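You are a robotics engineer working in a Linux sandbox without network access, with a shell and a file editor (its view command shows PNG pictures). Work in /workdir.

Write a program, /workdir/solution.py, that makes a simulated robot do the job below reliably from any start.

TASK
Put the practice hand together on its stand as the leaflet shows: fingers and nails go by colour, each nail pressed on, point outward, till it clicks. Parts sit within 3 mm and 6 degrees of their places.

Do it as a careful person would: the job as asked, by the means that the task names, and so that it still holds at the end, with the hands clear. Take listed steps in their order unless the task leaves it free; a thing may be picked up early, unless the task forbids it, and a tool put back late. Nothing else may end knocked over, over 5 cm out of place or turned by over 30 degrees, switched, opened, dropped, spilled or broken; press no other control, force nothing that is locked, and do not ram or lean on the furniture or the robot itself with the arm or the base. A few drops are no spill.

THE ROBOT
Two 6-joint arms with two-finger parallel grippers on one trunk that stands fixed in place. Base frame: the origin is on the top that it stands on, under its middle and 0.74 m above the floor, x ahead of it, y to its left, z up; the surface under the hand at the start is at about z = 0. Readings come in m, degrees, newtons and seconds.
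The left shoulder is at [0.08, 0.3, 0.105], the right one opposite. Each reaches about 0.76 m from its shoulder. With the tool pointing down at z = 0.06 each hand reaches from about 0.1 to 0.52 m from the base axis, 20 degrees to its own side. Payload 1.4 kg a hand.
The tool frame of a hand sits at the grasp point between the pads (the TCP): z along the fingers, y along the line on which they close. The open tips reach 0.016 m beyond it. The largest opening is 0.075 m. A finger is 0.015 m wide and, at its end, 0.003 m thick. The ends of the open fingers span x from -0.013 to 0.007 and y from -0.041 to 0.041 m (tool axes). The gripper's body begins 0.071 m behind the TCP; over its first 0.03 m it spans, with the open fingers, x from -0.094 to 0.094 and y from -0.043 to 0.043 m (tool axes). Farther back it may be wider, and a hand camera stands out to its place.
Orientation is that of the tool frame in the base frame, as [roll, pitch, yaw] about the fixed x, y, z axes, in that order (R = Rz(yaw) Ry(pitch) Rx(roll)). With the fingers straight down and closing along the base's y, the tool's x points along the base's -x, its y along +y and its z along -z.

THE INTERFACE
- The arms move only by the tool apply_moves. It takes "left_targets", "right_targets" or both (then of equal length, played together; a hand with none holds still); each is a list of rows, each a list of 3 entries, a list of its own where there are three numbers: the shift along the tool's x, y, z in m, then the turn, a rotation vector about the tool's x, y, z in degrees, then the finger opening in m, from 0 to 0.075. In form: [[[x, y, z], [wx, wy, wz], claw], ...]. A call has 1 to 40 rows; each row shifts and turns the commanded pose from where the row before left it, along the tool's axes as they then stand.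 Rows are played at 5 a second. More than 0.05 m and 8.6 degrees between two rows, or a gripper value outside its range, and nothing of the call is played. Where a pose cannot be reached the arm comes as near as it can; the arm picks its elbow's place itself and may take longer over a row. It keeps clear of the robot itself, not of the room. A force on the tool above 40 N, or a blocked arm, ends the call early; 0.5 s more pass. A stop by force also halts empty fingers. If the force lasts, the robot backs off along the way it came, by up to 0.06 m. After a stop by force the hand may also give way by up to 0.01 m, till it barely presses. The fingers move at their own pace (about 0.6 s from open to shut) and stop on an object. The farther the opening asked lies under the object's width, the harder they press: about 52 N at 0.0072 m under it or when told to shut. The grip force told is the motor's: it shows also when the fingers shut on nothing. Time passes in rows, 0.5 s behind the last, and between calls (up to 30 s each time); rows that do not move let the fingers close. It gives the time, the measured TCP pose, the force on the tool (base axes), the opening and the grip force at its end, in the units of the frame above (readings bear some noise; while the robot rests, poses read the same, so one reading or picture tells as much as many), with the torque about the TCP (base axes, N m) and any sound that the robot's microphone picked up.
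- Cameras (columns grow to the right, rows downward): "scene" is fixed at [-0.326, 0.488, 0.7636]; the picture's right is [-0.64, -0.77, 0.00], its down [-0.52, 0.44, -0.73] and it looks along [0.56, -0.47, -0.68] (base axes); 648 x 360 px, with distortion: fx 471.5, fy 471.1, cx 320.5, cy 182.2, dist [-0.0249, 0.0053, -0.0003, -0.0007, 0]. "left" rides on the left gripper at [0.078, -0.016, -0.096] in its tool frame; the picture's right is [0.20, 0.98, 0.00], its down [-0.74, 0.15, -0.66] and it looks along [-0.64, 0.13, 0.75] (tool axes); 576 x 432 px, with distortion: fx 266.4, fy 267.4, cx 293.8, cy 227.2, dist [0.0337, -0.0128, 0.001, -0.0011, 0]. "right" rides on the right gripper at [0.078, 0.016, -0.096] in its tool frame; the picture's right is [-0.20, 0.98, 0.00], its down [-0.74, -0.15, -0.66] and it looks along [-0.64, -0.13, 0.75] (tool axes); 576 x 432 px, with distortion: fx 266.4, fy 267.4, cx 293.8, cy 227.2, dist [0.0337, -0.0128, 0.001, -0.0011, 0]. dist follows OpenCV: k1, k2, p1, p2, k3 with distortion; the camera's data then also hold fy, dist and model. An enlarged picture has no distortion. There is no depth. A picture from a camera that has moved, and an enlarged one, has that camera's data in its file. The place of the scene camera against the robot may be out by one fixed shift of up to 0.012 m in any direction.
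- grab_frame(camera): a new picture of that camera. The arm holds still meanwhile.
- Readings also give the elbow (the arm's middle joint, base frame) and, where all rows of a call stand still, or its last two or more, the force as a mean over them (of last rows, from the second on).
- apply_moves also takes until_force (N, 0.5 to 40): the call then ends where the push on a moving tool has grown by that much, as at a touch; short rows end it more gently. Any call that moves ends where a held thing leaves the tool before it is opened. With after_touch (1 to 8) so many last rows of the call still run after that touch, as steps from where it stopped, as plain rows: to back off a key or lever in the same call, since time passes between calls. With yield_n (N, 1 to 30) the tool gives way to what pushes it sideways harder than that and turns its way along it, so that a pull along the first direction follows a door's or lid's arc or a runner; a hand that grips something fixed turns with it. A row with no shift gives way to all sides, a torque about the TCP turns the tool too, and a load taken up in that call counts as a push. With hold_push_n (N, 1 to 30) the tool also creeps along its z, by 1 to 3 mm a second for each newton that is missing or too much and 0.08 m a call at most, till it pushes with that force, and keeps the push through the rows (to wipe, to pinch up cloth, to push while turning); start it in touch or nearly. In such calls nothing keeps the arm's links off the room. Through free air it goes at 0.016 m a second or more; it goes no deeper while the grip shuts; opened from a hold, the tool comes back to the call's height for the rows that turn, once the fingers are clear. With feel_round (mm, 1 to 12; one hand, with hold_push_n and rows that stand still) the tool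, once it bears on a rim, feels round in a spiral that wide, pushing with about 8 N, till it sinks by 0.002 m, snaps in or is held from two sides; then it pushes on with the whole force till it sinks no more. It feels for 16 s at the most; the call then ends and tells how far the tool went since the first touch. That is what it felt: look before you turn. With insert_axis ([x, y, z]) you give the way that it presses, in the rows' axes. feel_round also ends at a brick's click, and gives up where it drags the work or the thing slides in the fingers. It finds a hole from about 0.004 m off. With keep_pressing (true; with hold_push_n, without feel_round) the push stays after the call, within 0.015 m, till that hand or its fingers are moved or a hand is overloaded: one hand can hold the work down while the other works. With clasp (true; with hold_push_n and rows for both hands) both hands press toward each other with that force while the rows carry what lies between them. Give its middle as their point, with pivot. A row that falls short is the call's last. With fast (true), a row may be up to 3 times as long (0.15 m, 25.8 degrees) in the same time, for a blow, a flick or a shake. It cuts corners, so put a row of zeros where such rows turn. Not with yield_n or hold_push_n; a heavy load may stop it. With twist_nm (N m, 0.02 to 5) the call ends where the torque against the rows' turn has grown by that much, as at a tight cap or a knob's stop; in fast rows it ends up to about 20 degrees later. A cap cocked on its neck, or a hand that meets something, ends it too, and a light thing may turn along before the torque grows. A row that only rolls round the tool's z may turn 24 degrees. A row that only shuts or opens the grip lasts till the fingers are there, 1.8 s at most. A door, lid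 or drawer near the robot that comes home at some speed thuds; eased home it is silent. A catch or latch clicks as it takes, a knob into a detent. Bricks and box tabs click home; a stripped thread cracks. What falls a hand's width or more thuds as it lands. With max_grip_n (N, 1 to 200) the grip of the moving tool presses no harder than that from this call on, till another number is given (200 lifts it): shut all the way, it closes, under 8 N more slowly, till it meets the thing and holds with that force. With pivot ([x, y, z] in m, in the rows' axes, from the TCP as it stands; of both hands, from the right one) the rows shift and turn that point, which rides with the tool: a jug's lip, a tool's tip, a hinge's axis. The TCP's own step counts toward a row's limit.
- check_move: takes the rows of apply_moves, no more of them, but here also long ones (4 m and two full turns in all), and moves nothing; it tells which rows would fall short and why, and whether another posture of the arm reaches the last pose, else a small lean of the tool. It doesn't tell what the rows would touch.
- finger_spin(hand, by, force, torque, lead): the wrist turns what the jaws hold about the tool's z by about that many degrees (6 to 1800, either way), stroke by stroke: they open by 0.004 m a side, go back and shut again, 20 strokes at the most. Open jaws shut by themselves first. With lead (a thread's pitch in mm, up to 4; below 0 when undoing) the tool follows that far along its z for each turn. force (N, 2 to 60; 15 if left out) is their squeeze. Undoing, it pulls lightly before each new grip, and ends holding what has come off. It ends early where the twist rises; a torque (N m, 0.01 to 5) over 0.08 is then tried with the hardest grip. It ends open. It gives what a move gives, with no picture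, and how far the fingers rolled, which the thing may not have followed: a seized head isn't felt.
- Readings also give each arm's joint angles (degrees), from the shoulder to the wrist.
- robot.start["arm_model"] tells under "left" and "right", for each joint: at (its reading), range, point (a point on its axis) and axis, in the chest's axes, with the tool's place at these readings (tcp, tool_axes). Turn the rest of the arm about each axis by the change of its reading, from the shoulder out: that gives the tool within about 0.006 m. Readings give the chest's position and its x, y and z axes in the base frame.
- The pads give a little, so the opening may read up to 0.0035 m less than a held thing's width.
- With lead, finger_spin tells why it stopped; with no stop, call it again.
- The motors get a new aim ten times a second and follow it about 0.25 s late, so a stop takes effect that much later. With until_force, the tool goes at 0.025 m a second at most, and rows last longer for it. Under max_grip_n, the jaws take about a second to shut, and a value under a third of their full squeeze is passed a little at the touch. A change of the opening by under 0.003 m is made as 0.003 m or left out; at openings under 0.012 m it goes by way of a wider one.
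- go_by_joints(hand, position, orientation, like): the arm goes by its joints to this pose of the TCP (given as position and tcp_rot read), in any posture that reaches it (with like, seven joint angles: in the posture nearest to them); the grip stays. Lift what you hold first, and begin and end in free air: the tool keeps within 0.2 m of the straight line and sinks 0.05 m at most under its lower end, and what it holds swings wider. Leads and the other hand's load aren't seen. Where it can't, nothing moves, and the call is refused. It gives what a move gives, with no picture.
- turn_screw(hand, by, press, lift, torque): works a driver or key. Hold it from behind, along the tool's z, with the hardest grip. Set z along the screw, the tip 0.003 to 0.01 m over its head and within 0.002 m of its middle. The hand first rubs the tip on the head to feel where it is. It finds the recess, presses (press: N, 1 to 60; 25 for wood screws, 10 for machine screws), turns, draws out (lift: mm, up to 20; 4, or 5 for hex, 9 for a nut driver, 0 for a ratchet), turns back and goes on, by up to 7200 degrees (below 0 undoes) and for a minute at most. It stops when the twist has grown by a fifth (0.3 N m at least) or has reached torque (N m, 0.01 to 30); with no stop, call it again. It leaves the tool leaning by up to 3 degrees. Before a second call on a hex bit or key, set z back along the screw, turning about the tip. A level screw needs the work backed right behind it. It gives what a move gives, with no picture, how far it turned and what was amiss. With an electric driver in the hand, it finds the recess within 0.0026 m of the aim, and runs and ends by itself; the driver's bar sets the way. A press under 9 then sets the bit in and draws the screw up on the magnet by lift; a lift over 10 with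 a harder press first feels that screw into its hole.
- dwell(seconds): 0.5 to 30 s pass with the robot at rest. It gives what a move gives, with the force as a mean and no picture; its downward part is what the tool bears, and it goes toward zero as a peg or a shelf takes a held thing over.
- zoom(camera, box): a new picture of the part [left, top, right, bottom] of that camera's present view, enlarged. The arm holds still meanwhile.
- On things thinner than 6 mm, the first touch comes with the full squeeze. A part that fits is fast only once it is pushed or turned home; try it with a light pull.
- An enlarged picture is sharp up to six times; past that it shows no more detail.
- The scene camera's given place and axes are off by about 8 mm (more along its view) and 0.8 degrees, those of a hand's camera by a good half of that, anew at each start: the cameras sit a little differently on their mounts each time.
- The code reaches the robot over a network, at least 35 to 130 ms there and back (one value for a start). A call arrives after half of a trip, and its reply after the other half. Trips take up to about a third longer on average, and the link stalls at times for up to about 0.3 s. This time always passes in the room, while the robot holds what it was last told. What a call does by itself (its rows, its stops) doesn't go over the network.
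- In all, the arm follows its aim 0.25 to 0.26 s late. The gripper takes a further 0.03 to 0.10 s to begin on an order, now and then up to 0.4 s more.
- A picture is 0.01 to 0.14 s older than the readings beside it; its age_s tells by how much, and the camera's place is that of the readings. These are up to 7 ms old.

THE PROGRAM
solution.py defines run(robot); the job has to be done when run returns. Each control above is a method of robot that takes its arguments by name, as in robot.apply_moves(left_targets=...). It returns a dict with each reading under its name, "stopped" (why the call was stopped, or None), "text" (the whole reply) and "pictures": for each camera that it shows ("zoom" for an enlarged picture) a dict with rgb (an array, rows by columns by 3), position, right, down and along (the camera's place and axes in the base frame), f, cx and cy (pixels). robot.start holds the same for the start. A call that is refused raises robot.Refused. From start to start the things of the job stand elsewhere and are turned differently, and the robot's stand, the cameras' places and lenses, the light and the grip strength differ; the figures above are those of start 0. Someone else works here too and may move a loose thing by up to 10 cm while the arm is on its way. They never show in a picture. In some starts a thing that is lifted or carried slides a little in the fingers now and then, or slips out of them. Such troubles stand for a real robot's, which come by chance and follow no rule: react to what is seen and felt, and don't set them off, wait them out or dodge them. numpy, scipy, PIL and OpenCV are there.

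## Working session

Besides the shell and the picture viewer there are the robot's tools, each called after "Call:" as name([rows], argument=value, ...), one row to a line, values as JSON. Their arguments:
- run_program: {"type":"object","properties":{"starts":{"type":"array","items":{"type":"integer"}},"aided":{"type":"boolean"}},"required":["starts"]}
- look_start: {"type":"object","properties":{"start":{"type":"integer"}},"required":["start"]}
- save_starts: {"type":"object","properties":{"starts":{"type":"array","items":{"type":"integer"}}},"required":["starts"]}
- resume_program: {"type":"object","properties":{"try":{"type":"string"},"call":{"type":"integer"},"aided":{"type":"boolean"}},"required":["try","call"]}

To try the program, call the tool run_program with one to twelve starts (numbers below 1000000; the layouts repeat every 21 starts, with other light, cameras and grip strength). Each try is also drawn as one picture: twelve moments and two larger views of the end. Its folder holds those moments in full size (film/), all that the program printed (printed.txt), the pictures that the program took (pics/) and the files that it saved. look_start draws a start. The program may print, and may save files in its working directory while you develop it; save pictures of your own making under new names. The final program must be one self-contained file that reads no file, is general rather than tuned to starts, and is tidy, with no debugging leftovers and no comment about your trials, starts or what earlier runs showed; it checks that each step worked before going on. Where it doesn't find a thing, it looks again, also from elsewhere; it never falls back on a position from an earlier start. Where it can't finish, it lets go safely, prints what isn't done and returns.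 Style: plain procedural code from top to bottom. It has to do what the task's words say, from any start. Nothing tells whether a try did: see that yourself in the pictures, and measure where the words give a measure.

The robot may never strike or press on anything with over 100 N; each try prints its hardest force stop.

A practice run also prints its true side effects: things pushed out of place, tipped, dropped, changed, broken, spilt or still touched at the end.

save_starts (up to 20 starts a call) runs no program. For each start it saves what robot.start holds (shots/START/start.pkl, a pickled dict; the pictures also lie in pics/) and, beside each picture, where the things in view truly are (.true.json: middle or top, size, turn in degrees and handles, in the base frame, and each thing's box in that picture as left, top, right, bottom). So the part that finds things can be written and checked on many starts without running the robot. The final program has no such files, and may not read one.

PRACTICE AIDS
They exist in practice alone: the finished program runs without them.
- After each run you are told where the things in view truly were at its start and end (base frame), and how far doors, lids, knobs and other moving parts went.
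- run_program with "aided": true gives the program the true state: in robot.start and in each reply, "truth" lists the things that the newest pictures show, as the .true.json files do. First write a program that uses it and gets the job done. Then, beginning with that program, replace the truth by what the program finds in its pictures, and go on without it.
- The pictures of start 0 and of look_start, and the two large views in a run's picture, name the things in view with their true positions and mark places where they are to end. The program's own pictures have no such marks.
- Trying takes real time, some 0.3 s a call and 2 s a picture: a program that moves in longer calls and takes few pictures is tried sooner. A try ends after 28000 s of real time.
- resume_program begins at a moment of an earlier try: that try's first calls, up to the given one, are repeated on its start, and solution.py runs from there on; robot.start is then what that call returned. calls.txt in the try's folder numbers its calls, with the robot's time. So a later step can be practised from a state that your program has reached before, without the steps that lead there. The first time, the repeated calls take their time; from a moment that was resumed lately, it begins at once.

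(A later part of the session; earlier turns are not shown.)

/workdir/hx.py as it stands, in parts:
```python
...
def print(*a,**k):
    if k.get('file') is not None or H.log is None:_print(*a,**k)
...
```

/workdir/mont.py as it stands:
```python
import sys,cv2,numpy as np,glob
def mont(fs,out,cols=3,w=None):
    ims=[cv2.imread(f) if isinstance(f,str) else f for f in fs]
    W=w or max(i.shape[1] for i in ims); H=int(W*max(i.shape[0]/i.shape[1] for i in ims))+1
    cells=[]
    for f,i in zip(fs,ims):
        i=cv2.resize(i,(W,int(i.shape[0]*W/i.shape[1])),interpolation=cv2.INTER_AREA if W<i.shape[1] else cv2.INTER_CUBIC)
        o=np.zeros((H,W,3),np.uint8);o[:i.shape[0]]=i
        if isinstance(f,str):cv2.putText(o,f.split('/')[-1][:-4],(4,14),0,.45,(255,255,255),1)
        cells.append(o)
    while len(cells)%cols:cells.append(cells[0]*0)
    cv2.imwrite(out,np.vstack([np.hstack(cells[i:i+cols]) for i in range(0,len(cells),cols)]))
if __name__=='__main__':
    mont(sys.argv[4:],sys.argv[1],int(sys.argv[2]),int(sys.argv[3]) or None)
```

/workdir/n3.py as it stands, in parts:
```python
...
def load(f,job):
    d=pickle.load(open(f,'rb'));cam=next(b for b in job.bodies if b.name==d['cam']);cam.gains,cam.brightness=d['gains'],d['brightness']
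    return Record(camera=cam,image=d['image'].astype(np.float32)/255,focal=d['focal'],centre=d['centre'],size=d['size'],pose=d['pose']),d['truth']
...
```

```bash
cd /workdir && cat hx.py && cat pre.sh && cat o8.py && python3 o8.py 043 | head -70
```

```text
"dev harness: the program's source plus logging"
import glob,os,sys,time,pickle
SRC=os.environ.get('SRC','/workdir/src')
exec(compile(''.join(open(f).read() for f in sorted(glob.glob(SRC+'/*.py'))),'/workdir/v/all.py','exec'),globals())
np.set_printoptions(precision=1,suppress=True,linewidth=200)
H=Record(misses=[],calls=0,n=0,truth={},t=0,log=None,save=True,views=[],quiet=False,force=6,pull=2)
def say(*a):
    if H.log is None:H.log=open('log.txt','w')
    print('[%.0f]'%H.t,*a,file=H.log,flush=True)
def gap_to_shape(b,p):return gap_to_solids(b.shape.solids,p)
def mmdeg(v):return np.r_[v[:3]/MM,v[3:]/DEG]
class Spy:
    def __init__(s,r):s.r=r;s.start=r.start;s.Refused=r.Refused;s.note(r.start)
    def note(s,r):
        for o in r.get('truth') or []:H.truth[o['name']]=o
        H.t=r.get('t',H.t);return r
    def __getattr__(s,k):
        def f(**kw):
            H.calls+=1;r=s.note(getattr(s.r,k)(**kw))
            if r.get('stopped'):say('STOPPED',r['stopped'])
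            for l in r['text'].split('\n'):
                if not l.startswith(('left_','right_','t:','chest','left joints allow','right joints allow')) and k not in('zoom','grab_frame') and l.strip() and l!=r.get('stopped'):say('TEXT',l[:200])
            return r
        return f
def overlay(job,view,body,pose,col=(0,255,255),im=None):
    if im is None:im=np.ascontiguousarray((255*view.image[:,:,::-1]**.75).astype(np.uint8))
    line=outline(job,view,body,pose)
    for u in project(view,carry(pose,line.points)):cv2.circle(im,tuple(int(round(x*8)) for x in u),9,col,-1,cv2.LINE_AA,3)
    return im
_fit=fit_outline
def fit_outline(job,view,body,expected,prior,start=None):
    f=_fit(job,view,body,expected,prior,start)
    if H.quiet:return f
    H.n+=1
    if f:say('fit',H.n,view.camera.name,body.name,'m%.2f n%d s%.1f'%(f.match,f.count,f.surprise),mmdeg(step_between(view.pose@expected,view.pose@f.pose)))
    else:say('fit',H.n,view.camera.name,body.name,None)
    if H.save:
        im=overlay(job,view,body,expected,(255,0,0))
        if f:overlay(job,view,body,f.pose,im=im)
        cv2.imwrite('f%03d.jpg'%H.n,im)
        if f and H.save==2:pickle.dump(dict(image=(view.image*255+.5).astype(np.uint8),focal=view.focal,centre=view.centre,size=view.size,pose=view.pose,name=body.name,rel=f.pose,match=f.match,held=body.hand is not None),open('f%03d.pkl'%H.n,'wb'))
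    return f
def snap(job,camera,points=None,margin=.02):
    v=take_view(job,camera) if points is None else view_of(job,camera,np.array(points),margin);H.n+=1
    cv2.imwrite('f%03d.jpg'%H.n,(255*v.image[:,:,::-1]**.75).astype(np.uint8));say('snap',H.n);return v
def tname(b):return {'stand':'hand stand','holder':'tip holder','palm':'practice palm','leaflet':'leaflet'}.get(b.kind) or b.colour+(' almond nail' if b.kind=='nail' else ' ball thumb' if b.colour=='red' else ' ball finger')
def tpose(b):
    o=H.truth[tname(b)];T=shift(*o['centre'])@spin(Z,o['yaw']*DEG)
    if b.kind=='nail':return T@(spin(X,-o['tilt']*DEG) if o['tilt']<35 else spin(Y,o['tilt']*DEG))
    T=T@shift(z=-o['size'][2]/2)
    if b.kind=='palm':return T@shift(.0072,.0029)
    if b.kind=='finger':return T@shift(0,-o['size'][1]/2+.0064)
    return T
def tdiff(b):return mmdeg(step_between(tpose(b),place_of(b)))

def jump(job,arm,T):
    q=readings_for(arm,T);assert joint_room(q)>-.05,q/DEG
    return follow(job,arm,sweep(arm,arm.q,q))
def _pack(v,job):
    if isinstance(v,Record):
        for i,a in enumerate(job.arms):
            if v is a:return ('@arm',i)
        for i,b in enumerate(job.bodies):
            if v is b:return ('@body',i)
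        return ('@rec',{k:_pack(x,job) for k,x in vars(v).items() if not callable(x)})
    if isinstance(v,list):return [_pack(x,job) for x in v]
    if isinstance(v,dict):return {k:_pack(x,job) for k,x in v.items() if k not in('pictures','arm_model')}
    return v
def _unpack(v,job):
    if isinstance(v,tuple) and len(v)==2 and isinstance(v[0],str) and v[0][:1]=='@':
        return job.arms[v[1]] if v[0]=='@arm' else job.bodies[v[1]] if v[0]=='@body' else Record(**_unpack(v[1],job))
    if isinstance(v,list):return [_unpack(x,job) for x in v]
    if isinstance(v,dict):return {k:_unpack(x,job) for k,x in v.items()}
    return v
def checkpoint(job):
    np.save('misses.npy',np.array(H.misses))
    d=lambda r,skip:{k:_pack(v,job) for k,v in vars(r).items() if k not in skip}
    pickle.dump(dict(job=d(job,('robot','bodies','arms')),arms=[d(a,()) for a in job.arms],bodies=[d(b,('shape',)) for b in job.bodies],truth=H.truth,n=H.n),open('ck%d.pkl'%H.calls,'wb'));say('CHECKPOINT',H.calls)
def restore(robot,path):
    s=pickle.load(open('/workdir/runs/'+path,'rb'))
    job=new_job(Record(start=pickle.load(open('/workdir/shots/0/start.pkl','rb'))));job.robot=robot and Spy(robot)
    for r,d in zip([job]+job.arms+job.bodies,[s['job']]+s['arms']+s['bodies']):vars(r).update(_unpack(d,job))
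    H.truth=s['truth'];H.n=s['n'];H.calls=int(path.split('ck')[-1][:-4]);return job
def hull_table(job):
    pts=[corners_of(b) for b in job.parts+[job.stand,job.holder] if b.pose is not None]+[np.array([[.06,.4,0],[.06,-.4,0],[0,0,0]])]
    r,c=cells_of(np.vstack(pts),FINE);m=np.zeros(map_points(FINE).shape[:2],np.uint8)
    cv2.fillConvexPoly(m,cv2.convexHull(np.c_[c,r].astype(np.int32)),1);job.table=cv2.dilate(m,disc(25)[1])>0;job.known[:]=True
    if job.palm.pose[0,3]>.65:P=map_points(FINE);job.table=(P[...,1]<.36)&(P[...,1]>-.42)&(P[...,0]>0)
def tr(b):
    if tname(b) not in H.truth:return ''
    o=H.truth[tname(b)];return 'T %s yaw %d tilt %d'%(np.array(o['centre'])*1000,o['yaw'],o['tilt'])
def euler(P):return np.r_[P[:3,3]/MM,Rotation.from_matrix(P[:3,:3]).as_euler('ZXY',degrees=True)]
def toff(b):
    if b.parent is None or tname(b) not in H.truth or tname(b.parent) not in H.truth:return ''
    o=H.truth[tname(b)];S=tpose(b.parent)@b.seat;P=tpose(b)
    return 'TRUE off %s tilt %d'%(mmdeg(step_between(np.eye(4),inverse(S)@P))[[0,1,2,5]],o['tilt'])
H.obs=[];_learn=learn;_note=note_joints
def learn(job,camera,body,seen,information):
    a=camera.hand
    if a is not None and camera.kind=='camera':H.obs.append(dict(side=a.side,q=a.q.copy(),play=a.play,ways=getattr(a,'ways',np.zeros(6)).copy(),name=body.name,kind=body.kind,seen=seen,info=information,held=body.hand is not None,n=H.n,t=H.t,load=a.load and a.load.name,
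        true=tpose(body) if body.kind!='jaws' and tname(body) in H.truth else None,nominal=camera.nominal,mount=camera.pose.copy(),aim=a.aim.copy()))
    _learn(job,camera,body,seen,information)
def note_joints(job,arm,path):
    w=getattr(arm,'ways',np.zeros(6));b=arm.q
    for q in np.atleast_2d(path):w=np.clip(w+(q-b)/(.15*DEG),-1,1);b=q
    arm.ways=w;_note(job,arm,path)
def dump():pickle.dump(H.obs,open('obs.pkl','wb'))
_survey=survey
def survey(job,view):
    q=H.quiet;H.quiet=True;_survey(job,view);H.quiet=q;H.n+=1
    im=np.ascontiguousarray((255*view.image[:,:,::-1]**.75).astype(np.uint8))
    for b in job.things:
        if b.pose is not None:overlay(job,view,b,inverse(view.pose)@place_of(b),(0,255,255) if b.likeness else (0,0,255),im)
    cv2.imwrite('f%03d.jpg'%H.n,im)
    say('survey',H.n,view.camera.name,' '.join('--' if b.pose is None else '%d'%length(tdiff(b)[:2]) if tname(b) in H.truth else '?' for b in job.things))
_fv=fit_views
def fit_views(*a):
    q=H.quiet;H.quiet=True;r=_fv(*a);H.quiet=q;return r
def show(job,view,body,guess):
    if H.save:H.n+=1;cv2.imwrite('f%03d.jpg'%H.n,overlay(job,view,body,inverse(view.pose)@guess.pose));say('guessed',H.n,guess.fit and 'm%.2f n%d'%(guess.fit.match,guess.fit.count))
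_print=print
def print(*a,**k):
    if k.get('file') is not None or H.log is None:_print(*a,**k)
def startup(robot):
    job=new_job(Spy(robot))
    for arm in job.arms:persist(job,wake,arm,3)
    persist(job,take_stock,job.things,2)
    for arm in job.arms:persist(job,learn_arm,arm,2)
    checkpoint(job);return job
def keep_view(view,body,name):
    pickle.dump(dict(image=(view.image*255+.5).astype(np.uint8),focal=view.focal,centre=view.centre,size=view.size,pose=view.pose,cam=view.camera.name,gains=view.camera.gains,brightness=view.camera.brightness,name=body.name,guess=body.pose,truth=H.truth.get(tname(body))),open(name,'wb'))
#!/bin/bash
# pre.sh run start from to [width]
grep -av "guessed\|renewed\|glimpse\|survey\| force \|stops so\|CHECK\|peek${6:+\|$6}" runs/$1_start$2/log.txt | awk -F'[][]' -v a=$3 -v b=$4 '$2>=a && $2<=b' | sed 's/seated False clicked False//; s/advance \([a-z ]*\) \[.*\] *T/adv T/; s/  */ /g; s/\[ /[/g; s/ \]/]/g; s/\(\.[0-9][0-9]\)[0-9]*/\1/g; s/\(fit [0-9]*\) [a-z]* \([a-z ]* m[^ ]* n[^ ]* s[^ ]*\).*/\1 \2/; s/; the commanded.*//; s/STOPPED stopped in//' | cut -c1-${5:-120} | uniq
import sys,re,glob
num=lambda s:[float(x) for x in re.findall(r'-?\d+\.?\d*',s)]
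for d in sorted(glob.glob('runs/%s_start*'%sys.argv[1])):
    g=None;seq=[];f=0
    for l in open(d+'/log.txt',errors='ignore'):
        t,_,b=l.partition('] ');b=b.strip()
        if b.startswith('shut'):op=num(b)[0]
        if b.startswith('deliver'):g=num(b)[:6];seq=[]
        if b.startswith('force'):f=num(b)[0]
        if b.startswith('before'):
            n=num(b);seq.append('b(%+.1f,%+.1f t%d)'%(n[6],n[7],n[10]) if len(n)>10 else 'b')
        if b.startswith(('pressed','harder')):
            n=num(b.split('TRUE')[-1]);seq.append('%s%d%s z%.0f t%d'%(b[0],f,'!' if 'True' in b else '',n[2],n[4]))
        if b.startswith('review') and 'nail' in b and seq:
            n=num(b)
            import numpy as np
            from scipy.spatial.transform import Rotation
            R=Rotation.from_euler('ZXY',g[3:],degrees=True).as_matrix();pad=np.array(g[:3])+R@[1.1,0,9.5]
            print(d[-3:],b.split()[1][:3],'op%.1f pad(%+.1f,%.1f) tilt%+3.0f lean%+3.0f'%(op,pad[1],pad[2],np.degrees(np.arcsin(R[2,0])),g[4]),' '.join(seq[-4:]),'=> p%+.0f r%+.0f t%d'%(n[3],n[4],n[10]));seq=[]
462 red op13.7 pad(-2.2,5.0) tilt -1 lean -0 b(+0.3,+0.3 t1) p18! z2 t1 => p-1 r+0 t1
462 yel op13.7 pad(-1.4,4.5) tilt -1 lean +0 b(+0.7,+1.2 t1) b(-0.6,+0.6 t1) p18! z2 t1 => p-1 r+1 t1
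462 gre op13.7 pad(-1.8,4.6) tilt -3 lean -0 b(-0.3,-0.2 t3) p22 z3 t3 h34 z3 t3 => p-1 r+1 t3
462 blu op13.9 pad(-2.2,7.8) tilt+26 lean -0 b(+1.9,+0.7 t8) p22! z2 t7 => p+1 r+3 t6
462 pur op13.9 pad(-3.2,4.9) tilt +1 lean +5 b(-0.1,+0.6 t1) p22 z3 t1 h34 z3 t1 => p-2 r-0 t3
463 red op14.5 pad(-2.2,4.8) tilt -1 lean -3 b(-0.3,-0.1 t1) p22 z1 t1 h26! z2 t1 => p+0 r-2 t2
463 yel op14.5 pad(-1.6,6.7) tilt+13 lean +4 b(+0.9,-1.9 t5) p22 z3 t5 h34! z2 t4 => p+4 r+3 t4
463 gre op14.5 pad(-1.3,7.8) tilt+16 lean -0 b(+0.2,+0.1 t4) b(+0.0,+0.8 t4) p22 z3 t4 h30! z3 t3 => p+3 r-3 t4
463 pur op14.5 pad(-1.9,4.7) tilt -0 lean -1 b(-0.3,+0.3 t1) p18! z2 t1 => p+2 r-1 t1
464 red op13.8 pad(-1.8,5.3) tilt-13 lean +1 b(+0.0,-0.5 t1) p22 z3 t1 h34 z3 t1 => p+1 r-1 t0
464 yel op13.8 pad(-2.6,5.8) tilt-10 lean -1 b(+0.7,-0.0 t3) p18! z2 t3 => p-2 r+0 t3
464 gre op13.6 pad(-2.1,7.6) tilt-11 lean -0 b(+0.3,+0.8 t0) p18! z1 t1 => p+2 r+0 t0
464 blu op13.8 pad(-2.6,5.9) tilt -0 lean -8 b(+0.5,-1.2 t0) p22 z3 t0 h34! z2 t1 => p+0 r-1 t2
464 pur op12.5 pad(-2.4,7.8) tilt+13 lean+20 b(+1.3,+0.4 t5) p22! z4 t5 => p+1 r+3 t5
465 red op14.6 pad(-2.7,5.7) tilt +9 lean -1 b(-0.1,-0.7 t2) p18! z2 t2 => p+0 r-2 t2
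465 yel op14.6 pad(-2.7,5.9) tilt +7 lean +2 b(+0.1,-0.9 t1) p22 z2 t1 h26! z2 t1 => p+2 r-0 t4
465 gre op14.4 pad(-1.8,5.3) tilt +8 lean +1 b(+1.5,+0.8 t6) p22 z4 t6 h34 z4 t6 => p+3 r+3 t8
465 blu op14.4 pad(-2.7,6.8) tilt +3 lean +0 b(+0.3,+0.5 t1) p18! z1 t1 => p-0 r+0 t1
465 pur op14.4 pad(-2.9,5.2) tilt +1 lean -2 b(+0.0,+0.9 t1) p18! z1 t1 => p+0 r+2 t2
466 red op14.0 pad(-2.8,5.4) tilt-18 lean +1 b(-0.7,-0.6 t1) p22 z2 t1 h30! z1 t1 => p+5 r+1 t4
466 yel op13.8 pad(-1.5,6.8) tilt+16 lean+10 b(+0.6,-0.5 t7) p22 z3 t7 h34 z3 t5 => p+1 r+0 t5
466 gre op14.0 pad(-2.4,5.7) tilt+10 lean +3 b(-0.7,-0.7 t0) p18! z2 t1 => p-2 r+0 t1
466 blu op13.5 pad(-2.2,5.6) tilt+10 lean-11 b(+0.5,-0.1 t2) p22 z2 t2 h34 z2 t3 => p-1 r+2 t4
466 pur op13.5 pad(-2.2,4.7) tilt-10 lean-15 p22 z5 t1 b(+1.2,-0.1 t0) p22 z5 t1 h34 z6 t1 => p-4 r+3 t1
467 red op14.4 pad(-5.9,7.3) tilt +7 lean -2 b(-0.0,-1.1 t8) p22 z6 t8 => p+5 r+2 t7
467 yel op14.4 pad(-2.3,4.9) tilt -1 lean +1 b(+0.0,+0.6 t1) p18! z1 t1 => p-0 r-0 t1
467 gre op14.4 pad(-1.8,4.9) tilt -1 lean -2 b(-0.3,+0.8 t1) p18! z2 t1 => p-4 r+2 t2
467 blu op12.8 pad(-2.4,7.0) tilt -1 lean-10 b(-0.4,-1.4 t21) p22 z5 t21 h34 z5 t21 => p-1 r+2 t11
467 pur op14.4 pad(-3.0,5.0) tilt -2 lean +4 b(-0.1,+0.6 t1) p22 z3 t1 h34 z2 t1 => p-2 r-2 t5
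468 red op14.4 pad(-2.2,6.5) tilt+10 lean +0 b(+1.1,+0.6 t3) p22 z7 t3 b(+0.3,+0.7 t2) p22! z1 t2 => p-1 r+0 t1
468 yel op14.3 pad(-3.5,8.4) tilt+26 lean +9 b(-0.1,+0.0 t1) p18! z2 t1 => p+3 r+1 t1
468 gre op14.3 pad(-1.7,7.5) tilt-18 lean -8 b(-0.3,-1.1 t2) p22! z2 t2 => p+0 r-1 t0
468 blu op14.3 pad(-1.9,8.3) tilt-27 lean -8 b(+0.3,+0.5 t1) b(-0.1,+0.3 t1) p22! z1 t0 => p-0 r+1 t0
468 pur op14.3 pad(-2.5,7.0) tilt-36 lean +2 b(+0.1,+0.1 t1) p14! z2 t1 => p-1 r-0 t1
470 red op13.8 pad(-2.4,5.0) tilt -0 lean +0 p22 z7 t1 b(+0.2,+1.7 t2) b(-0.5,+0.3 t1) p18! z1 t1 => p-2 r-0 t1
470 yel op13.8 pad(-2.2,4.8) tilt -2 lean -2 b(-0.1,+0.0 t2) p14! z2 t2 => p-1 r-0 t2
470 blu op13.8 pad(-2.3,5.3) tilt-10 lean +0 b(-0.3,-0.9 t1) p18! z2 t1 => p-0 r-1 t1
470 pur op13.4 pad(-2.8,6.0) tilt +1 lean+13 b(-0.1,+0.4 t2) p18! z3 t2 => p-1 r+0 t3
471 red op13.9 pad(-1.9,5.8) tilt +3 lean -4 b(+0.3,-0.9 t6) p22! z2 t6 => p-1 r-0 t5
471 yel op13.9 pad(-1.9,5.9) tilt +5 lean -2 b(+0.0,-0.5 t1) p22 z2 t1 h30! z2 t2 => p+2 r+1 t2
471 blu op13.9 pad(-2.0,5.5) tilt +7 lean +0 b(+0.1,-1.2 t2) p22 z2 t2 h30! z2 t3 => p-0 r-1 t3
471 pur op13.9 pad(-3.2,6.0) tilt +6 lean -3 b(-0.2,-0.1 t8) p22! z2 t6 => p+0 r-4 t5
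472 red op14.1 pad(-2.5,4.9) tilt+10 lean -2 b(+0.2,-0.2 t2) p22 z4 t2 h34 z4 t1 => p+1 r-2 t2
472 yel op13.7 pad(-3.9,7.3) tilt +1 lean -2 b(+0.3,-1.0 t2) p18! z1 t2 => p-2 r+0 t1
472 gre op14.1 pad(-2.6,4.8) tilt -8 lean -4 b(+0.7,-0.7 t1) p22 z3 t1 h34 z4 t2 => p-2 r-0 t4
472 blu op14.1 pad(-2.0,6.0) tilt -8 lean -7 b(+1.1,-0.2 t1) b(+0.5,-0.1 t1) p18! z2 t1 => p-1 r+2 t2
472 pur op14.1 pad(-2.1,7.3) tilt +5 lean +2 b(+0.1,+0.4 t3) p18! z2 t2 => p+0 r+3 t2
473 red op13.4 pad(-2.8,5.3) tilt -2 lean +1 b(+0.2,+0.2 t1) p18! z2 t1 => p-0 r-0 t1
473 yel op13.8 pad(-2.4,4.8) tilt +5 lean -2 b(+0.7,-0.9 t5) b(-0.4,-0.9 t4) p22 z3 t4 h34 z2 t4 => p+1 r-2 t4
473 gre op13.8 pad(-1.6,5.8) tilt +6 lean -3 b(+0.4,-0.1 t5) p22 z4 t6 h34 z2 t6 => p+2 r+2 t7
473 blu op13.8 pad(-2.4,5.7) tilt -2 lean -2 b(+0.3,+0.5 t5) p22! z2 t6 => p+1 r+1 t3
473 pur op13.8 pad(-2.0,5.4) tilt +9 lean -4 b(+0.0,+0.9 t4) p22 z3 t4 h34 z3 t4 => p-1 r-1 t5
```

```bash
cd /workdir && cat > o9.py <<'E'
import sys,re,glob
num=lambda s:[float(x) for x in re.findall(r'-?\d+\.?\d*',s)]
for d in sorted(glob.glob('runs/%s_start*'%sys.argv[1])):
    seq={};f=0
    for l in open(d+'/log.txt',errors='ignore'):
        t,_,b=l.partition('] ');b=b.strip()
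        if b.startswith('force'):f=num(b)[0]
        if b.startswith('review') and 'nail' in b and 'TRUE' in b:
            n=num(b);seq.setdefault(b.split()[1],[]).append('F%d(e%+.0f,%+.0f T%+.1f,%+.1f,%.1f t%d)'%(f,n[3],n[4],n[6],n[7],n[8],n[10]))
        if b.startswith('advance') and 'nail' in b and 'clicked True' in b:seq.setdefault(b.split()[1],[]).append('click')
    for k,v in seq.items():
        v=[x for x in v if abs(num(x+' 0 0 0 0')[3])<5]
        if len([x for x in v if x!='click'])>1:print(d[-3:],k[:3],' '.join(v[-5:]))
E
python3 o9.py 043; ls runs/043_start462 | grep -v "^f[0-9]\|^ck" | head; ls runs/043_start462/pics | tail -3
```

```text
462 gre F34(e-1,+1 T+0.4,-0.2,2.8 t3) F20(e-3,-0 T+0.4,-0.2,0.8 t0) click
462 pur F34(e-2,-0 T-0.1,+0.6,2.8 t3) F20(e-2,-1 T+0.5,-0.2,-0.2 t2) click
463 pur F22(e-3,+22 T+0.2,+1.2,0.9 t20) F18(e+2,-1 T-0.3,+0.3,1.8 t1)
464 red F34(e+1,-1 T+0.4,-0.6,1.8 t0) F20(e-3,+0 T-0.1,+0.3,1.8 t6) click
464 blu F18(e+0,+2 T-3.9,-0.4,6.8 t0) F34(e+0,-1 T+0.5,-1.2,1.8 t2) click
465 gre F34(e+3,+3 T+0.4,-0.1,3.8 t8) F20(e+0,+1 T+0.4,-0.1,0.8 t0) click
466 yel F34(e+1,+0 T+0.4,+0.4,1.8 t5) F15(e+1,+0 T+0.4,+0.4,0.8 t1) click
466 blu F34(e-1,+2 T+0.1,-0.3,2.8 t4) F15(e-2,+1 T+0.1,-0.3,0.8 t1) click
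467 blu F34(e-1,+2 T+1.1,-1.2,4.8 t11) F24(e-2,+1 T-0.1,-0.5,-0.2 t0) click
467 pur F34(e-2,-2 T-0.9,+0.0,1.8 t5) F15(e-2,-2 T+0.5,-0.2,0.8 t2) click
472 red F34(e+1,-2 T+0.2,-0.2,3.8 t2) F15(e-3,-3 T-0.2,+0.7,0.8 t5) click
472 gre F34(e-2,-0 T+0.7,-0.7,2.8 t4) F15(e-3,-0 T+0.5,-1.7,0.8 t0) click
473 yel F34(e+1,-2 T+0.9,-0.3,1.8 t4) F15(e+6,-2 T+0.5,-1.3,1.8 t6) click
473 gre F34(e+2,+2 T+0.4,-0.1,1.8 t7) click F15(e-9,-29 T-0.2,+0.0,1.8 t0) F15(e-7,+11 T-0.7,-1.0,-7.2 t13) F22(e-16,+17 T+0.7,-1.0,-6.2 t20)
473 pur F34(e-1,-1 T+0.2,-0.5,2.8 t5) F20(e+2,-0 T+0.2,-0.5,-0.2 t1) click
calls.txt
film
film.png
log.txt
misses.npy
pics
printed.txt
solution.py
991_zoom.png
992_zoom.json
992_zoom.png
```

```bash
cd /workdir && cat > o10.py <<'E'
import sys,re,glob
import numpy as np
from scipy.spatial.transform import Rotation
num=lambda s:[float(x) for x in re.findall(r'-?\d+\.?\d*',s)]
for d in sorted(glob.glob('runs/%s_start*'%sys.argv[1])):
    fits=[];last=None
    for l in open(d+'/log.txt',errors='ignore'):
        t,_,b=l.partition('] ');b=b.strip()
        if b.startswith('shut'):op=num(b)[0];fits=[];T=b.split('T')[-1]
        if b.startswith('deliver'):g=num(b)[:6]
        if b.startswith('fit') and 'nail' in b and 'None' not in b:n=num(b);fits.append('%d:m%.2f n%d s%.1f'%tuple(n[:4]))
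        if b.startswith('before'):
            n=num(b)
            if len(n)>10 and (n[10]>=4 or np.hypot(n[3],n[4])>3):
                R=Rotation.from_euler('ZXY',g[3:],degrees=True).as_matrix()
                print(d[-3:],t[1:],'op%.1f yaw%+4.0f tilt%+3.0f lean%+3.0f est p%+.1f r%+.1f true t%d y%+.0f'%(op,g[3],np.degrees(np.arcsin(R[2,0])),g[4],n[3],n[4],n[10],n[9]),'shut',T.split('tilt')[-1],fits[0],fits[-1])
E
python3 o10.py 043; python3 - <<'E'
import json,glob
f=sorted(glob.glob('/workdir/shots/0/*.true.json')+glob.glob('/workdir/shots/0/pics/*.true.json'))[0]
d=json.load(open(f));d=d if isinstance(d,list) else d.get('things',d)
print([o for o in d if 'nail' in o['name']][:1])
E
```

```text
462 1063 op13.9 yaw -91 tilt+26 lean -0 est p-0.4 r+2.5 true t8 y-3 shut  24 190:m0.97 n37 s0.5 192:m0.97 n37 s0.7
463 1221 op14.5 yaw -89 tilt+13 lean +4 est p+1.6 r+0.4 true t5 y+0 shut  24 209:m1.00 n42 s1.5 211:m0.86 n37 s1.2
463 1392 op14.5 yaw -89 tilt+16 lean -0 est p+0.2 r-1.7 true t4 y-1 shut  24 232:m0.83 n34 s1.2 234:m0.98 n42 s1.7
463 1421 op14.5 yaw -89 tilt+16 lean -0 est p+0.2 r-1.2 true t4 y-2 shut  24 232:m0.83 n34 s1.2 237:m0.95 n40 s0.9
463 1442 op14.5 yaw -89 tilt+16 lean -0 est p+0.5 r-1.7 true t4 y+1 shut  24 232:m0.83 n34 s1.2 240:m0.93 n41 s0.5
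463 1973 op14.5 yaw +89 tilt-36 lean -4 est p+0.3 r-0.4 true t5 y+1 shut  24 292:m0.68 n38 s1.4 297:m0.64 n36 s2.2
464 1410 op12.5 yaw -88 tilt+13 lean+20 est p+0.4 r+0.5 true t5 y-3 shut  23 231:m0.95 n37 s1.6 233:m0.92 n35 s0.6
465 914 op14.4 yaw -91 tilt +8 lean +1 est p-0.1 r+1.1 true t6 y-1 shut  25 158:m0.66 n27 s0.8 160:m0.87 n39 s1.6
466 1018 op13.8 yaw -94 tilt+16 lean+10 est p+0.4 r-0.0 true t7 y-6 shut  24 177:m1.00 n38 s1.5 179:m0.97 n38 s0.8
466 1485 op13.5 yaw +93 tilt +0 lean-18 est p-0.3 r-0.1 true t4 y+5 shut  24 235:m0.61 n22 s1.9 241:m0.79 n30 s0.4
466 2018 op13.5 yaw +90 tilt-10 lean-15 est p+2.6 r-1.6 true t3 y+2 shut  24 316:m0.75 n30 s1.2 327:m0.76 n31 s0.4
467 612 op14.4 yaw -91 tilt +7 lean -2 est p-0.2 r+1.4 true t8 y-1 shut  25 105:m0.80 n40 s1.2 107:m0.81 n42 s1.8
467 1102 op12.8 yaw +89 tilt -1 lean-10 est p-0.4 r+0.0 true t21 y-0 shut  49 189:m0.83 n30 s2.0 191:m0.72 n26 s0.6
471 611 op13.9 yaw -91 tilt +3 lean -4 est p+0.7 r-0.5 true t6 y-3 shut  24 93:m0.95 n41 s1.6 95:m0.89 n39 s1.4
471 859 op13.9 yaw -91 tilt +6 lean -3 est p-0.0 r+0.5 true t8 y-1 shut  24 126:m0.98 n44 s1.1 128:m0.85 n39 s1.2
472 1481 op14.1 yaw -89 tilt +5 lean +2 est p-0.0 r+4.4 true t3 y+4 shut  1 254:m0.93 n39 s1.2 256:m0.69 n29 s1.1
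473 818 op13.8 yaw -92 tilt +5 lean -2 est p+0.7 r-0.4 true t5 y-2 shut  24 146:m0.98 n42 s1.0 148:m0.82 n36 s1.0
473 838 op13.8 yaw -92 tilt +5 lean -2 est p+0.9 r-0.9 true t4 y-3 shut  24 146:m0.98 n42 s1.0 151:m0.89 n40 s0.5
473 856 op13.8 yaw -92 tilt +5 lean -2 est p+0.8 r-0.7 true t4 y-1 shut  24 146:m0.98 n42 s1.0 154:m0.96 n44 s0.3
473 875 op13.8 yaw -92 tilt +5 lean -2 est p+0.1 r-0.8 true t5 y-4 shut  24 146:m0.98 n42 s1.0 157:m0.93 n43 s0.3
473 882 op13.8 yaw -92 tilt +5 lean -2 est p+0.8 r-1.0 true t4 y-2 shut  24 146:m0.98 n42 s1.0 160:m0.89 n41 s0.2
473 1003 op13.8 yaw -92 tilt +6 lean -3 est p+0.7 r-0.1 true t5 y-0 shut  24 177:m0.90 n36 s1.0 179:m0.88 n36 s1.7
473 1309 op15.0 yaw -88 tilt +1 lean -1 est p+1.1 r-0.7 true t4 y+1 shut  15 236:m0.69 n34 s1.7 238:m0.80 n41 s2.2
473 1361 op14.1 yaw -91 tilt -9 lean +2 est p+4.0 r-0.5 true t3 y+0 shut  13 247:m0.85 n41 s0.9 249:m0.86 n42 s1.3
473 1386 op14.1 yaw -91 tilt -9 lean +2 est p+2.2 r-0.5 true t6 y-1 shut  13 247:m0.85 n41 s0.9 252:m0.92 n45 s2.7
473 1630 op13.8 yaw -90 tilt -2 lean -2 est p+0.8 r-0.1 true t5 y+0 shut  24 290:m0.89 n39 s0.7 292:m0.87 n41 s1.9
473 1755 op13.8 yaw -90 tilt +9 lean -4 est p+1.1 r-0.3 true t4 y-0 shut  24 305:m0.90 n36 s0.8 307:m0.79 n34 s1.6
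[{'name': 'red almond nail', 'centre': [0.276, -0.124, 0.006], 'size': [0.016, 0.028, 0.012], 'yaw': -138.0, 'tilt': 24, 'foot_top_z': [-0.006, 0.017]}]
```

```bash
cd /workdir && cat > o11.py <<'E'
import glob,pickle,numpy as np
np.set_printoptions(precision=3,suppress=True,linewidth=200)
D={'left':[],'right':[]}
for f in glob.glob('runs/043_start*/ck*.pkl'):
    s=pickle.load(open(f,'rb'))
    for a in s['arms']:D[a['side']].append(np.r_[np.degrees(a['q']),a['angles']])
for k,v in D.items():
    v=np.unique(np.array(v),axis=0);q=v[:,:6];a=v[:,[6,7,9,10,11,12]]
    print(k,len(v),'a2',np.abs(v[:,8]).max())
    for j in range(6):
        p=np.polyfit(a[:,j],q[:,j],1);r=q[:,j]-np.polyval(p,a[:,j]);print(j,p,r.std(),np.abs(r).max())
E
python3 o11.py; cat runs/043_start462/pics/992_zoom.json | head -c 700; tail -3 runs/043_start462/calls.txt | cut -c1-300
```

```text
left 142 a2 0.0
0 [-1.    -0.011] 0.06179947352216808 0.17082183376814086
1 [1.    0.013] 0.08879083771596977 0.3503943116866708
2 [ 1.    -0.028] 0.1398739250606451 0.6373839953380056
3 [ 1.001 -0.091] 0.0848708454984945 0.2630660652308947
4 [-1.    90.012] 0.07251089435611405 0.23011667737084984
5 [-1.    -0.001] 0.04524040178551559 0.1369665936382063
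right 119 a2 0.0
0 [ 1.   -0.01] 0.07090799888043818 0.25782296110791947
1 [1.    0.012] 0.11653886924053526 0.7166846439937871
2 [ 1.    -0.004] 0.19609685987732386 1.3158880666341304
3 [0.999 0.136] 0.14918817212509894 0.7705169501869165
4 [  1.    -90.054] 0.08787431200600375 0.23188587454766463
5 [1.    0.009] 0.08174165691618923 0.42965020322372993
{"position": [0.4561, 0.0425, 0.1971], "right": [-0.9796, -0.1282, -0.1548], "down": [-0.2008, 0.6504, 0.7326], "along": [0.0067, 0.7487, -0.6628], "f": 999.4, "cx": -201.1, "cy": 838.9, "age_s": 0.022}934 1179.2 s zoom
935 1179.5 s zoom
936 1184.2 s apply_moves
```

```bash
cd /workdir && grep -a "examine stand" runs/04[0-3]_start*/log.txt | sed 's/runs.//; s/.log.txt//; s/  */ /g' | cut -c1-150 | head -50
```

```text
041_start19:[126] examine stand True [np.float64(0.56), np.float64(0.56), np.float64(0.55), np.float64(0.55)] [285.1 172.8 -0.2 86.7 0.7 -0.4] T [288.
041_start25:[180] examine stand True [np.float64(0.82), np.float64(0.74), np.float64(0.64), np.float64(0.64)] [511. 13.4 -0.6 4.7 0.4 -0.5] T [511. 15
041_start25:[6409] examine stand True [np.float64(1.0), np.float64(0.76), np.float64(0.69)] [392.3 16.4 -0.6 -47. 0.2 0.3] T [391. 18. 15.] yaw -47 ti
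043_start462:[114] examine stand True 0.83 lead 0.12 [356.9 153.5 -0.8 -91.8 -0.7 -0.1] T [361. 152. 15.] yaw -92 tilt 0
043_start463:[108] examine stand True 0.71 lead 0.29 [508.2 -62.8 -0.6 9.3 0.3 -0.4] T [508. -66. 15.] yaw 9 tilt 0
043_start464:[160] examine stand True 0.68 lead 0.04 [494.6 -21.2 -0.4 -3.4 0.1 -0.1] T [494. -21. 15.] yaw -3 tilt 0
043_start465:[132] examine stand True 0.92 lead 0.24 [336.3 -92.7 -0.6 91.1 0.8 -0.4] T [340. -91. 15.] yaw 91 tilt 0
043_start466:[111] examine stand True 0.77 lead 0.18 [508.9 16.9 -0.6 4.2 0.5 -0.1] T [511. 15. 15.] yaw 4 tilt 0
043_start467:[220] examine stand True 0.78 lead 0.14 [290.2 147.3 -0.6 -94.3 -0.5 -0.7] T [291. 148. 15.] yaw -94 tilt 0
043_start468:[113] examine stand True 0.76 lead 0.17 [499.4 -60.7 0. -0.2 0.2 -0.5] T [498. -61. 15.] yaw 1 tilt 0
043_start469:[160] examine stand False 0.23 lead 0.03 [520.4 -75.1 -0. 89. 0.6 -0.1] T [537. -56. 15.] yaw -1 tilt 0
043_start469:[166] examine stand False 0.17 lead 0.01 [523.7 -75.4 -0.1 88.6 0.6 -0.1] T [537. -56. 15.] yaw -1 tilt 0
043_start469:[176] examine stand True 0.59 lead 0.19 [546.7 -55.1 0.2 -1.3 0.5 -0.4] T [537. -56. 15.] yaw -1 tilt 0
043_start470:[117] examine stand True 0.73 lead 0.08 [343.3 149.7 0. -97.4 -0.1 -0.1] T [348. 148. 15.] yaw 83 tilt 0
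043_start471:[152] examine stand True 0.81 lead 0.07 [374.7 198.8 -0.5 40.5 0.7 0.1] T [376. 197. 15.] yaw 40 tilt 0
043_start472:[185] examine stand True 0.73 lead 0.08 [365.3 132.1 -0.9 -83.7 -1.1 0. ] T [372. 131. 15.] yaw -84 tilt 0
043_start473:[202] examine stand True 0.73 lead 0.20 [387.5 193.2 -0. 90.2 0.2 -0.1] T [392. 195. 15.] yaw 90 tilt 0
```

```bash
cd /workdir && for s in 470 464 471 472; do grep -a -A1 "examine stand" runs/043_start$s/log.txt | grep guessed | head -1; done; python3 mont.py v/a.png 4 400 $(for s in 470 464 471 472; do n=$(grep -a -A1 "examine stand" runs/043_start$s/log.txt | grep guessed | head -1 | awk '{print $3}'); printf "runs/043_start$s/f%03d.jpg " $n; done)
```

```text
[117] guessed 28 m0.85 n88
[160] guessed 32 m0.95 n142
[152] guessed 31 m0.97 n158
[185] guessed 34 m0.98 n130
```

View /workdir/v/a.png

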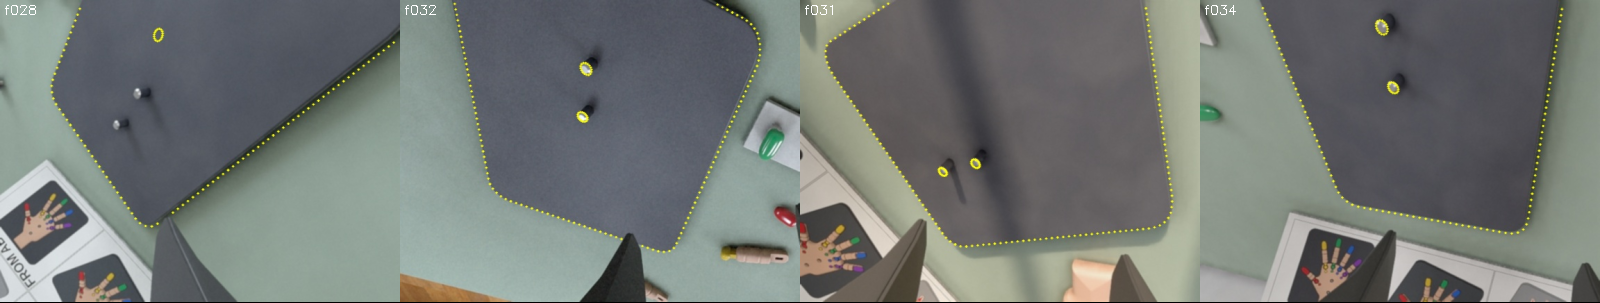

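```bash
cd /workdir && grep -a "SETBACK" runs/043_start*/log.txt | sed 's/.*SETBACK //; s/\(red\|yellow\|green\|blue\|purple\|left\|right\) //g' | cut -c1-60 | sort | uniq -c | sort -rn; grep -an "cannot reach" runs/043_start*/log.txt | sed 's/runs.043_start//; s/.log.txt//' | awk '{printf "%s ", $1}' | cut -c1-900
```

```text
     71 the arm finds no free way
     42 the arm stopped short
     33 the arm cannot reach
     30 something is in the way of the hand
     18 the jaws stand on the palm
     16 the nail is out of reach
     10 the arm was held up
      9 the nail slipped out of the jaws
      9 the finger did not go in
      5 the palm is not where it was
      5 the nail is not where it was
      4 the finger is not where it was
      3 the nail has shifted in the jaws
      3 the jaws missed the nail
      2 the palm did not go in
      2 the finger slipped out of the jaws
      1 the finger is nowhere to be seen
462:368:[850] 462:372:[862] 465:485:[1092] 465:486:[1092] 465:487:[1092] 465:488:[1092] 465:489:[1092] 465:490:[1092] 465:491:[1092] 465:492:[1092] 465:493:[1092] 465:494:[1092] 465:495:[1092] 465:496:[1092] 465:497:[1092] 465:498:[1092] 465:499:[1092] 465:500:[1092] 465:501:[1092] 465:502:[1092] 465:503:[1092] 465:504:[1092] 465:505:[1092] 465:506:[1092] 465:507:[1092] 466:1269:[2110] 466:1271:[2110] 466:1273:[2110] 466:1275:[2110] 466:1277:[2110] 466:1279:[2110] 466:1281:[2110] 473:630:[1468] 
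```

```bash
cd /workdir && ./pre.sh 043 462 835 875 150 | head -24; echo; ./pre.sh 043 465 1070 1093 150 | head -16;  echo; ./pre.sh 043 466 2085 2125 150 | head -20; grep -ac "no free way" runs/043_start*/log.txt | tr '\n' ' ' | sed 's/runs.043_start//g; s/.log.txt//g'
```

```text
[837] shut 13.89 T [268. -120. 6.] yaw -38 tilt 25
[838] fit 162 green nail m0.53 n20 s1.8
[838] fit 163 green nail m0.50 n20 s1.5
[838] deliver [-0. -1.9 15.3 90.1 -0.1 179.5] seat 0.1 rest 1.3 [257. -107. -24. 0.]
[840] fit 164 green nail m0.50 n20 s1.6
[840] fit 165 green nail m0.53 n21 s1.5
[847] fit 166 green nail m0.67 n48 s2.7
[847] review green nail [259.6 -206.9 -20.3 5.6 -3.8 35.4] TRUE off [257.1 -208.7 -16.2 34.4] tilt 42
[847] adv T [258. -107. 5.] yaw -53 tilt 42
[847] pick left [0. -1.4 14.7 90. 0. 180.] cost 0.2
[850] fit 167 green nail m0.94 n68 s6.8
[850] SETBACK the left arm cannot reach
[852] adv T [258. -107. 5.] yaw -53 tilt 42
[852] pinch left merit 1.3 opening 36 [-5.6 0.7 11.3 -5.6 -1.6 145.4] [[-1.2 0. 2.9]]
[862] fit 168 green nail m0.93 n67 s3.6
[862] SETBACK the left arm cannot reach
[863] adv T [258. -107. 5.] yaw -53 tilt 42
[863] pinch right merit 1.9 opening 41 [-7.4 0.1 8.7 180. 0.8 -138.4] [[-0.3 0. 2.3]]

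[1075] fit 183 purple nail m1.00 n72 s1.2
[1076] fit 184 purple nail m1.00 n72 s1.3
[1079] down [-0.2 0.2 0.2 0.2 0.1 0.1] T [285. -449. 5.] yaw 32 tilt 42
[1081] shut 27.0 T [284. -448. 5.] yaw 32 tilt 42
[1082] fit 185 purple nail m0.89 n51 s1.3
[1082] lifted T [284. -448. 29.] yaw 32 tilt 42 27.0
[1082] deliver [7.5 0.4 10.3 0.2 0.7 -141.5] seat inf rest 3.0 [243. -445. 0. 0.]
[1090] fit 186 purple nail m0.58 n33 s0.7
[1090] fit 187 purple nail m0.89 n51 s2.4
[1092]  row 6 (right hand): the arm was blocked (forearm on something outside)
[1092] TEXT the right forearm leant on something, up to 17 N
[1092] SETBACK the right arm stopped short
[1092] SETBACK the right arm cannot reach
[1092] FAILED purple nail TRUE off [-389.9 -197.9 41.8 168.4] tilt 27
[1092] deliver [11.4 0.5 5.6 0. 1.4 -112.1] seat inf rest 9.0 [215. -399. 0. -30.]

[2087] harder False [-1.3 -1.5 4.2 -1.5 -2.7 -0.5] TRUE off [-0.2 -0.6 5.8 -1.] tilt 1
[2090] fit 336 purple nail m0.69 n50 s7.1
[2098] examine purple nail True 2.86 lead 0.44 [575.9 76.2 23. -28. -2.5 2.4] T [577. 76. 26.] yaw -28 tilt 4
[2098] advance purple nail [-0.5 -0.6 0.9 -3.2 1.8 -0.2] seated True clicked False T [577. 76. 26.] yaw -28 tilt 4
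[2110] SETBACK the right arm cannot reach
[2110] advance purple nail [-0.5 -0.6 0.9 -3.2 1.8 -0.2] seated True clicked False T [577. 76. 26.] yaw -28 tilt 4
[2110] SETBACK the right arm cannot reach
[2110] advance purple nail [-0.5 -0.6 0.9 -3.2 1.8 -0.2] seated True clicked False T [577. 76. 26.] yaw -28 tilt 4
[2110] SETBACK the right arm cannot reach
[2110] advance purple nail [-0.5 -0.6 0.9 -3.2 1.8 -0.2] seated True clicked False T [577. 76. 26.] yaw -28 tilt 4
[2110] SETBACK the right arm cannot reach
[2110] advance purple nail [-0.5 -0.6 0.9 -3.2 1.8 -0.2] seated True clicked False T [577. 76. 26.] yaw -28 tilt 4
[2110] SETBACK the right arm cannot reach
[2110] advance purple nail [-0.5 -0.6 0.9 -3.2 1.8 -0.2] seated True clicked False T [577. 76. 26.] yaw -28 tilt 4
[2110] SETBACK the right arm cannot reach
[2110] advance purple nail [-0.5 -0.6 0.9 -3.2 1.8 -0.2] seated True clicked False T [577. 76. 26.] yaw -28 tilt 4
[2110] SETBACK the right arm cannot reach
[2110] advance purple nail [-0.5 -0.6 0.9 -3.2 1.8 -0.2] seated True clicked False T [577. 76. 26.] yaw -28 tilt 4
[2117] fit 338 purple nail m0.99 n66 s2.7
[2118] fit 339 purple nail m1.00 n38 s2.3
462:0 463:0 464:0 465:0 466:0 467:0 468:0 469:0 470:0 471:71 472:0 473:0 
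```

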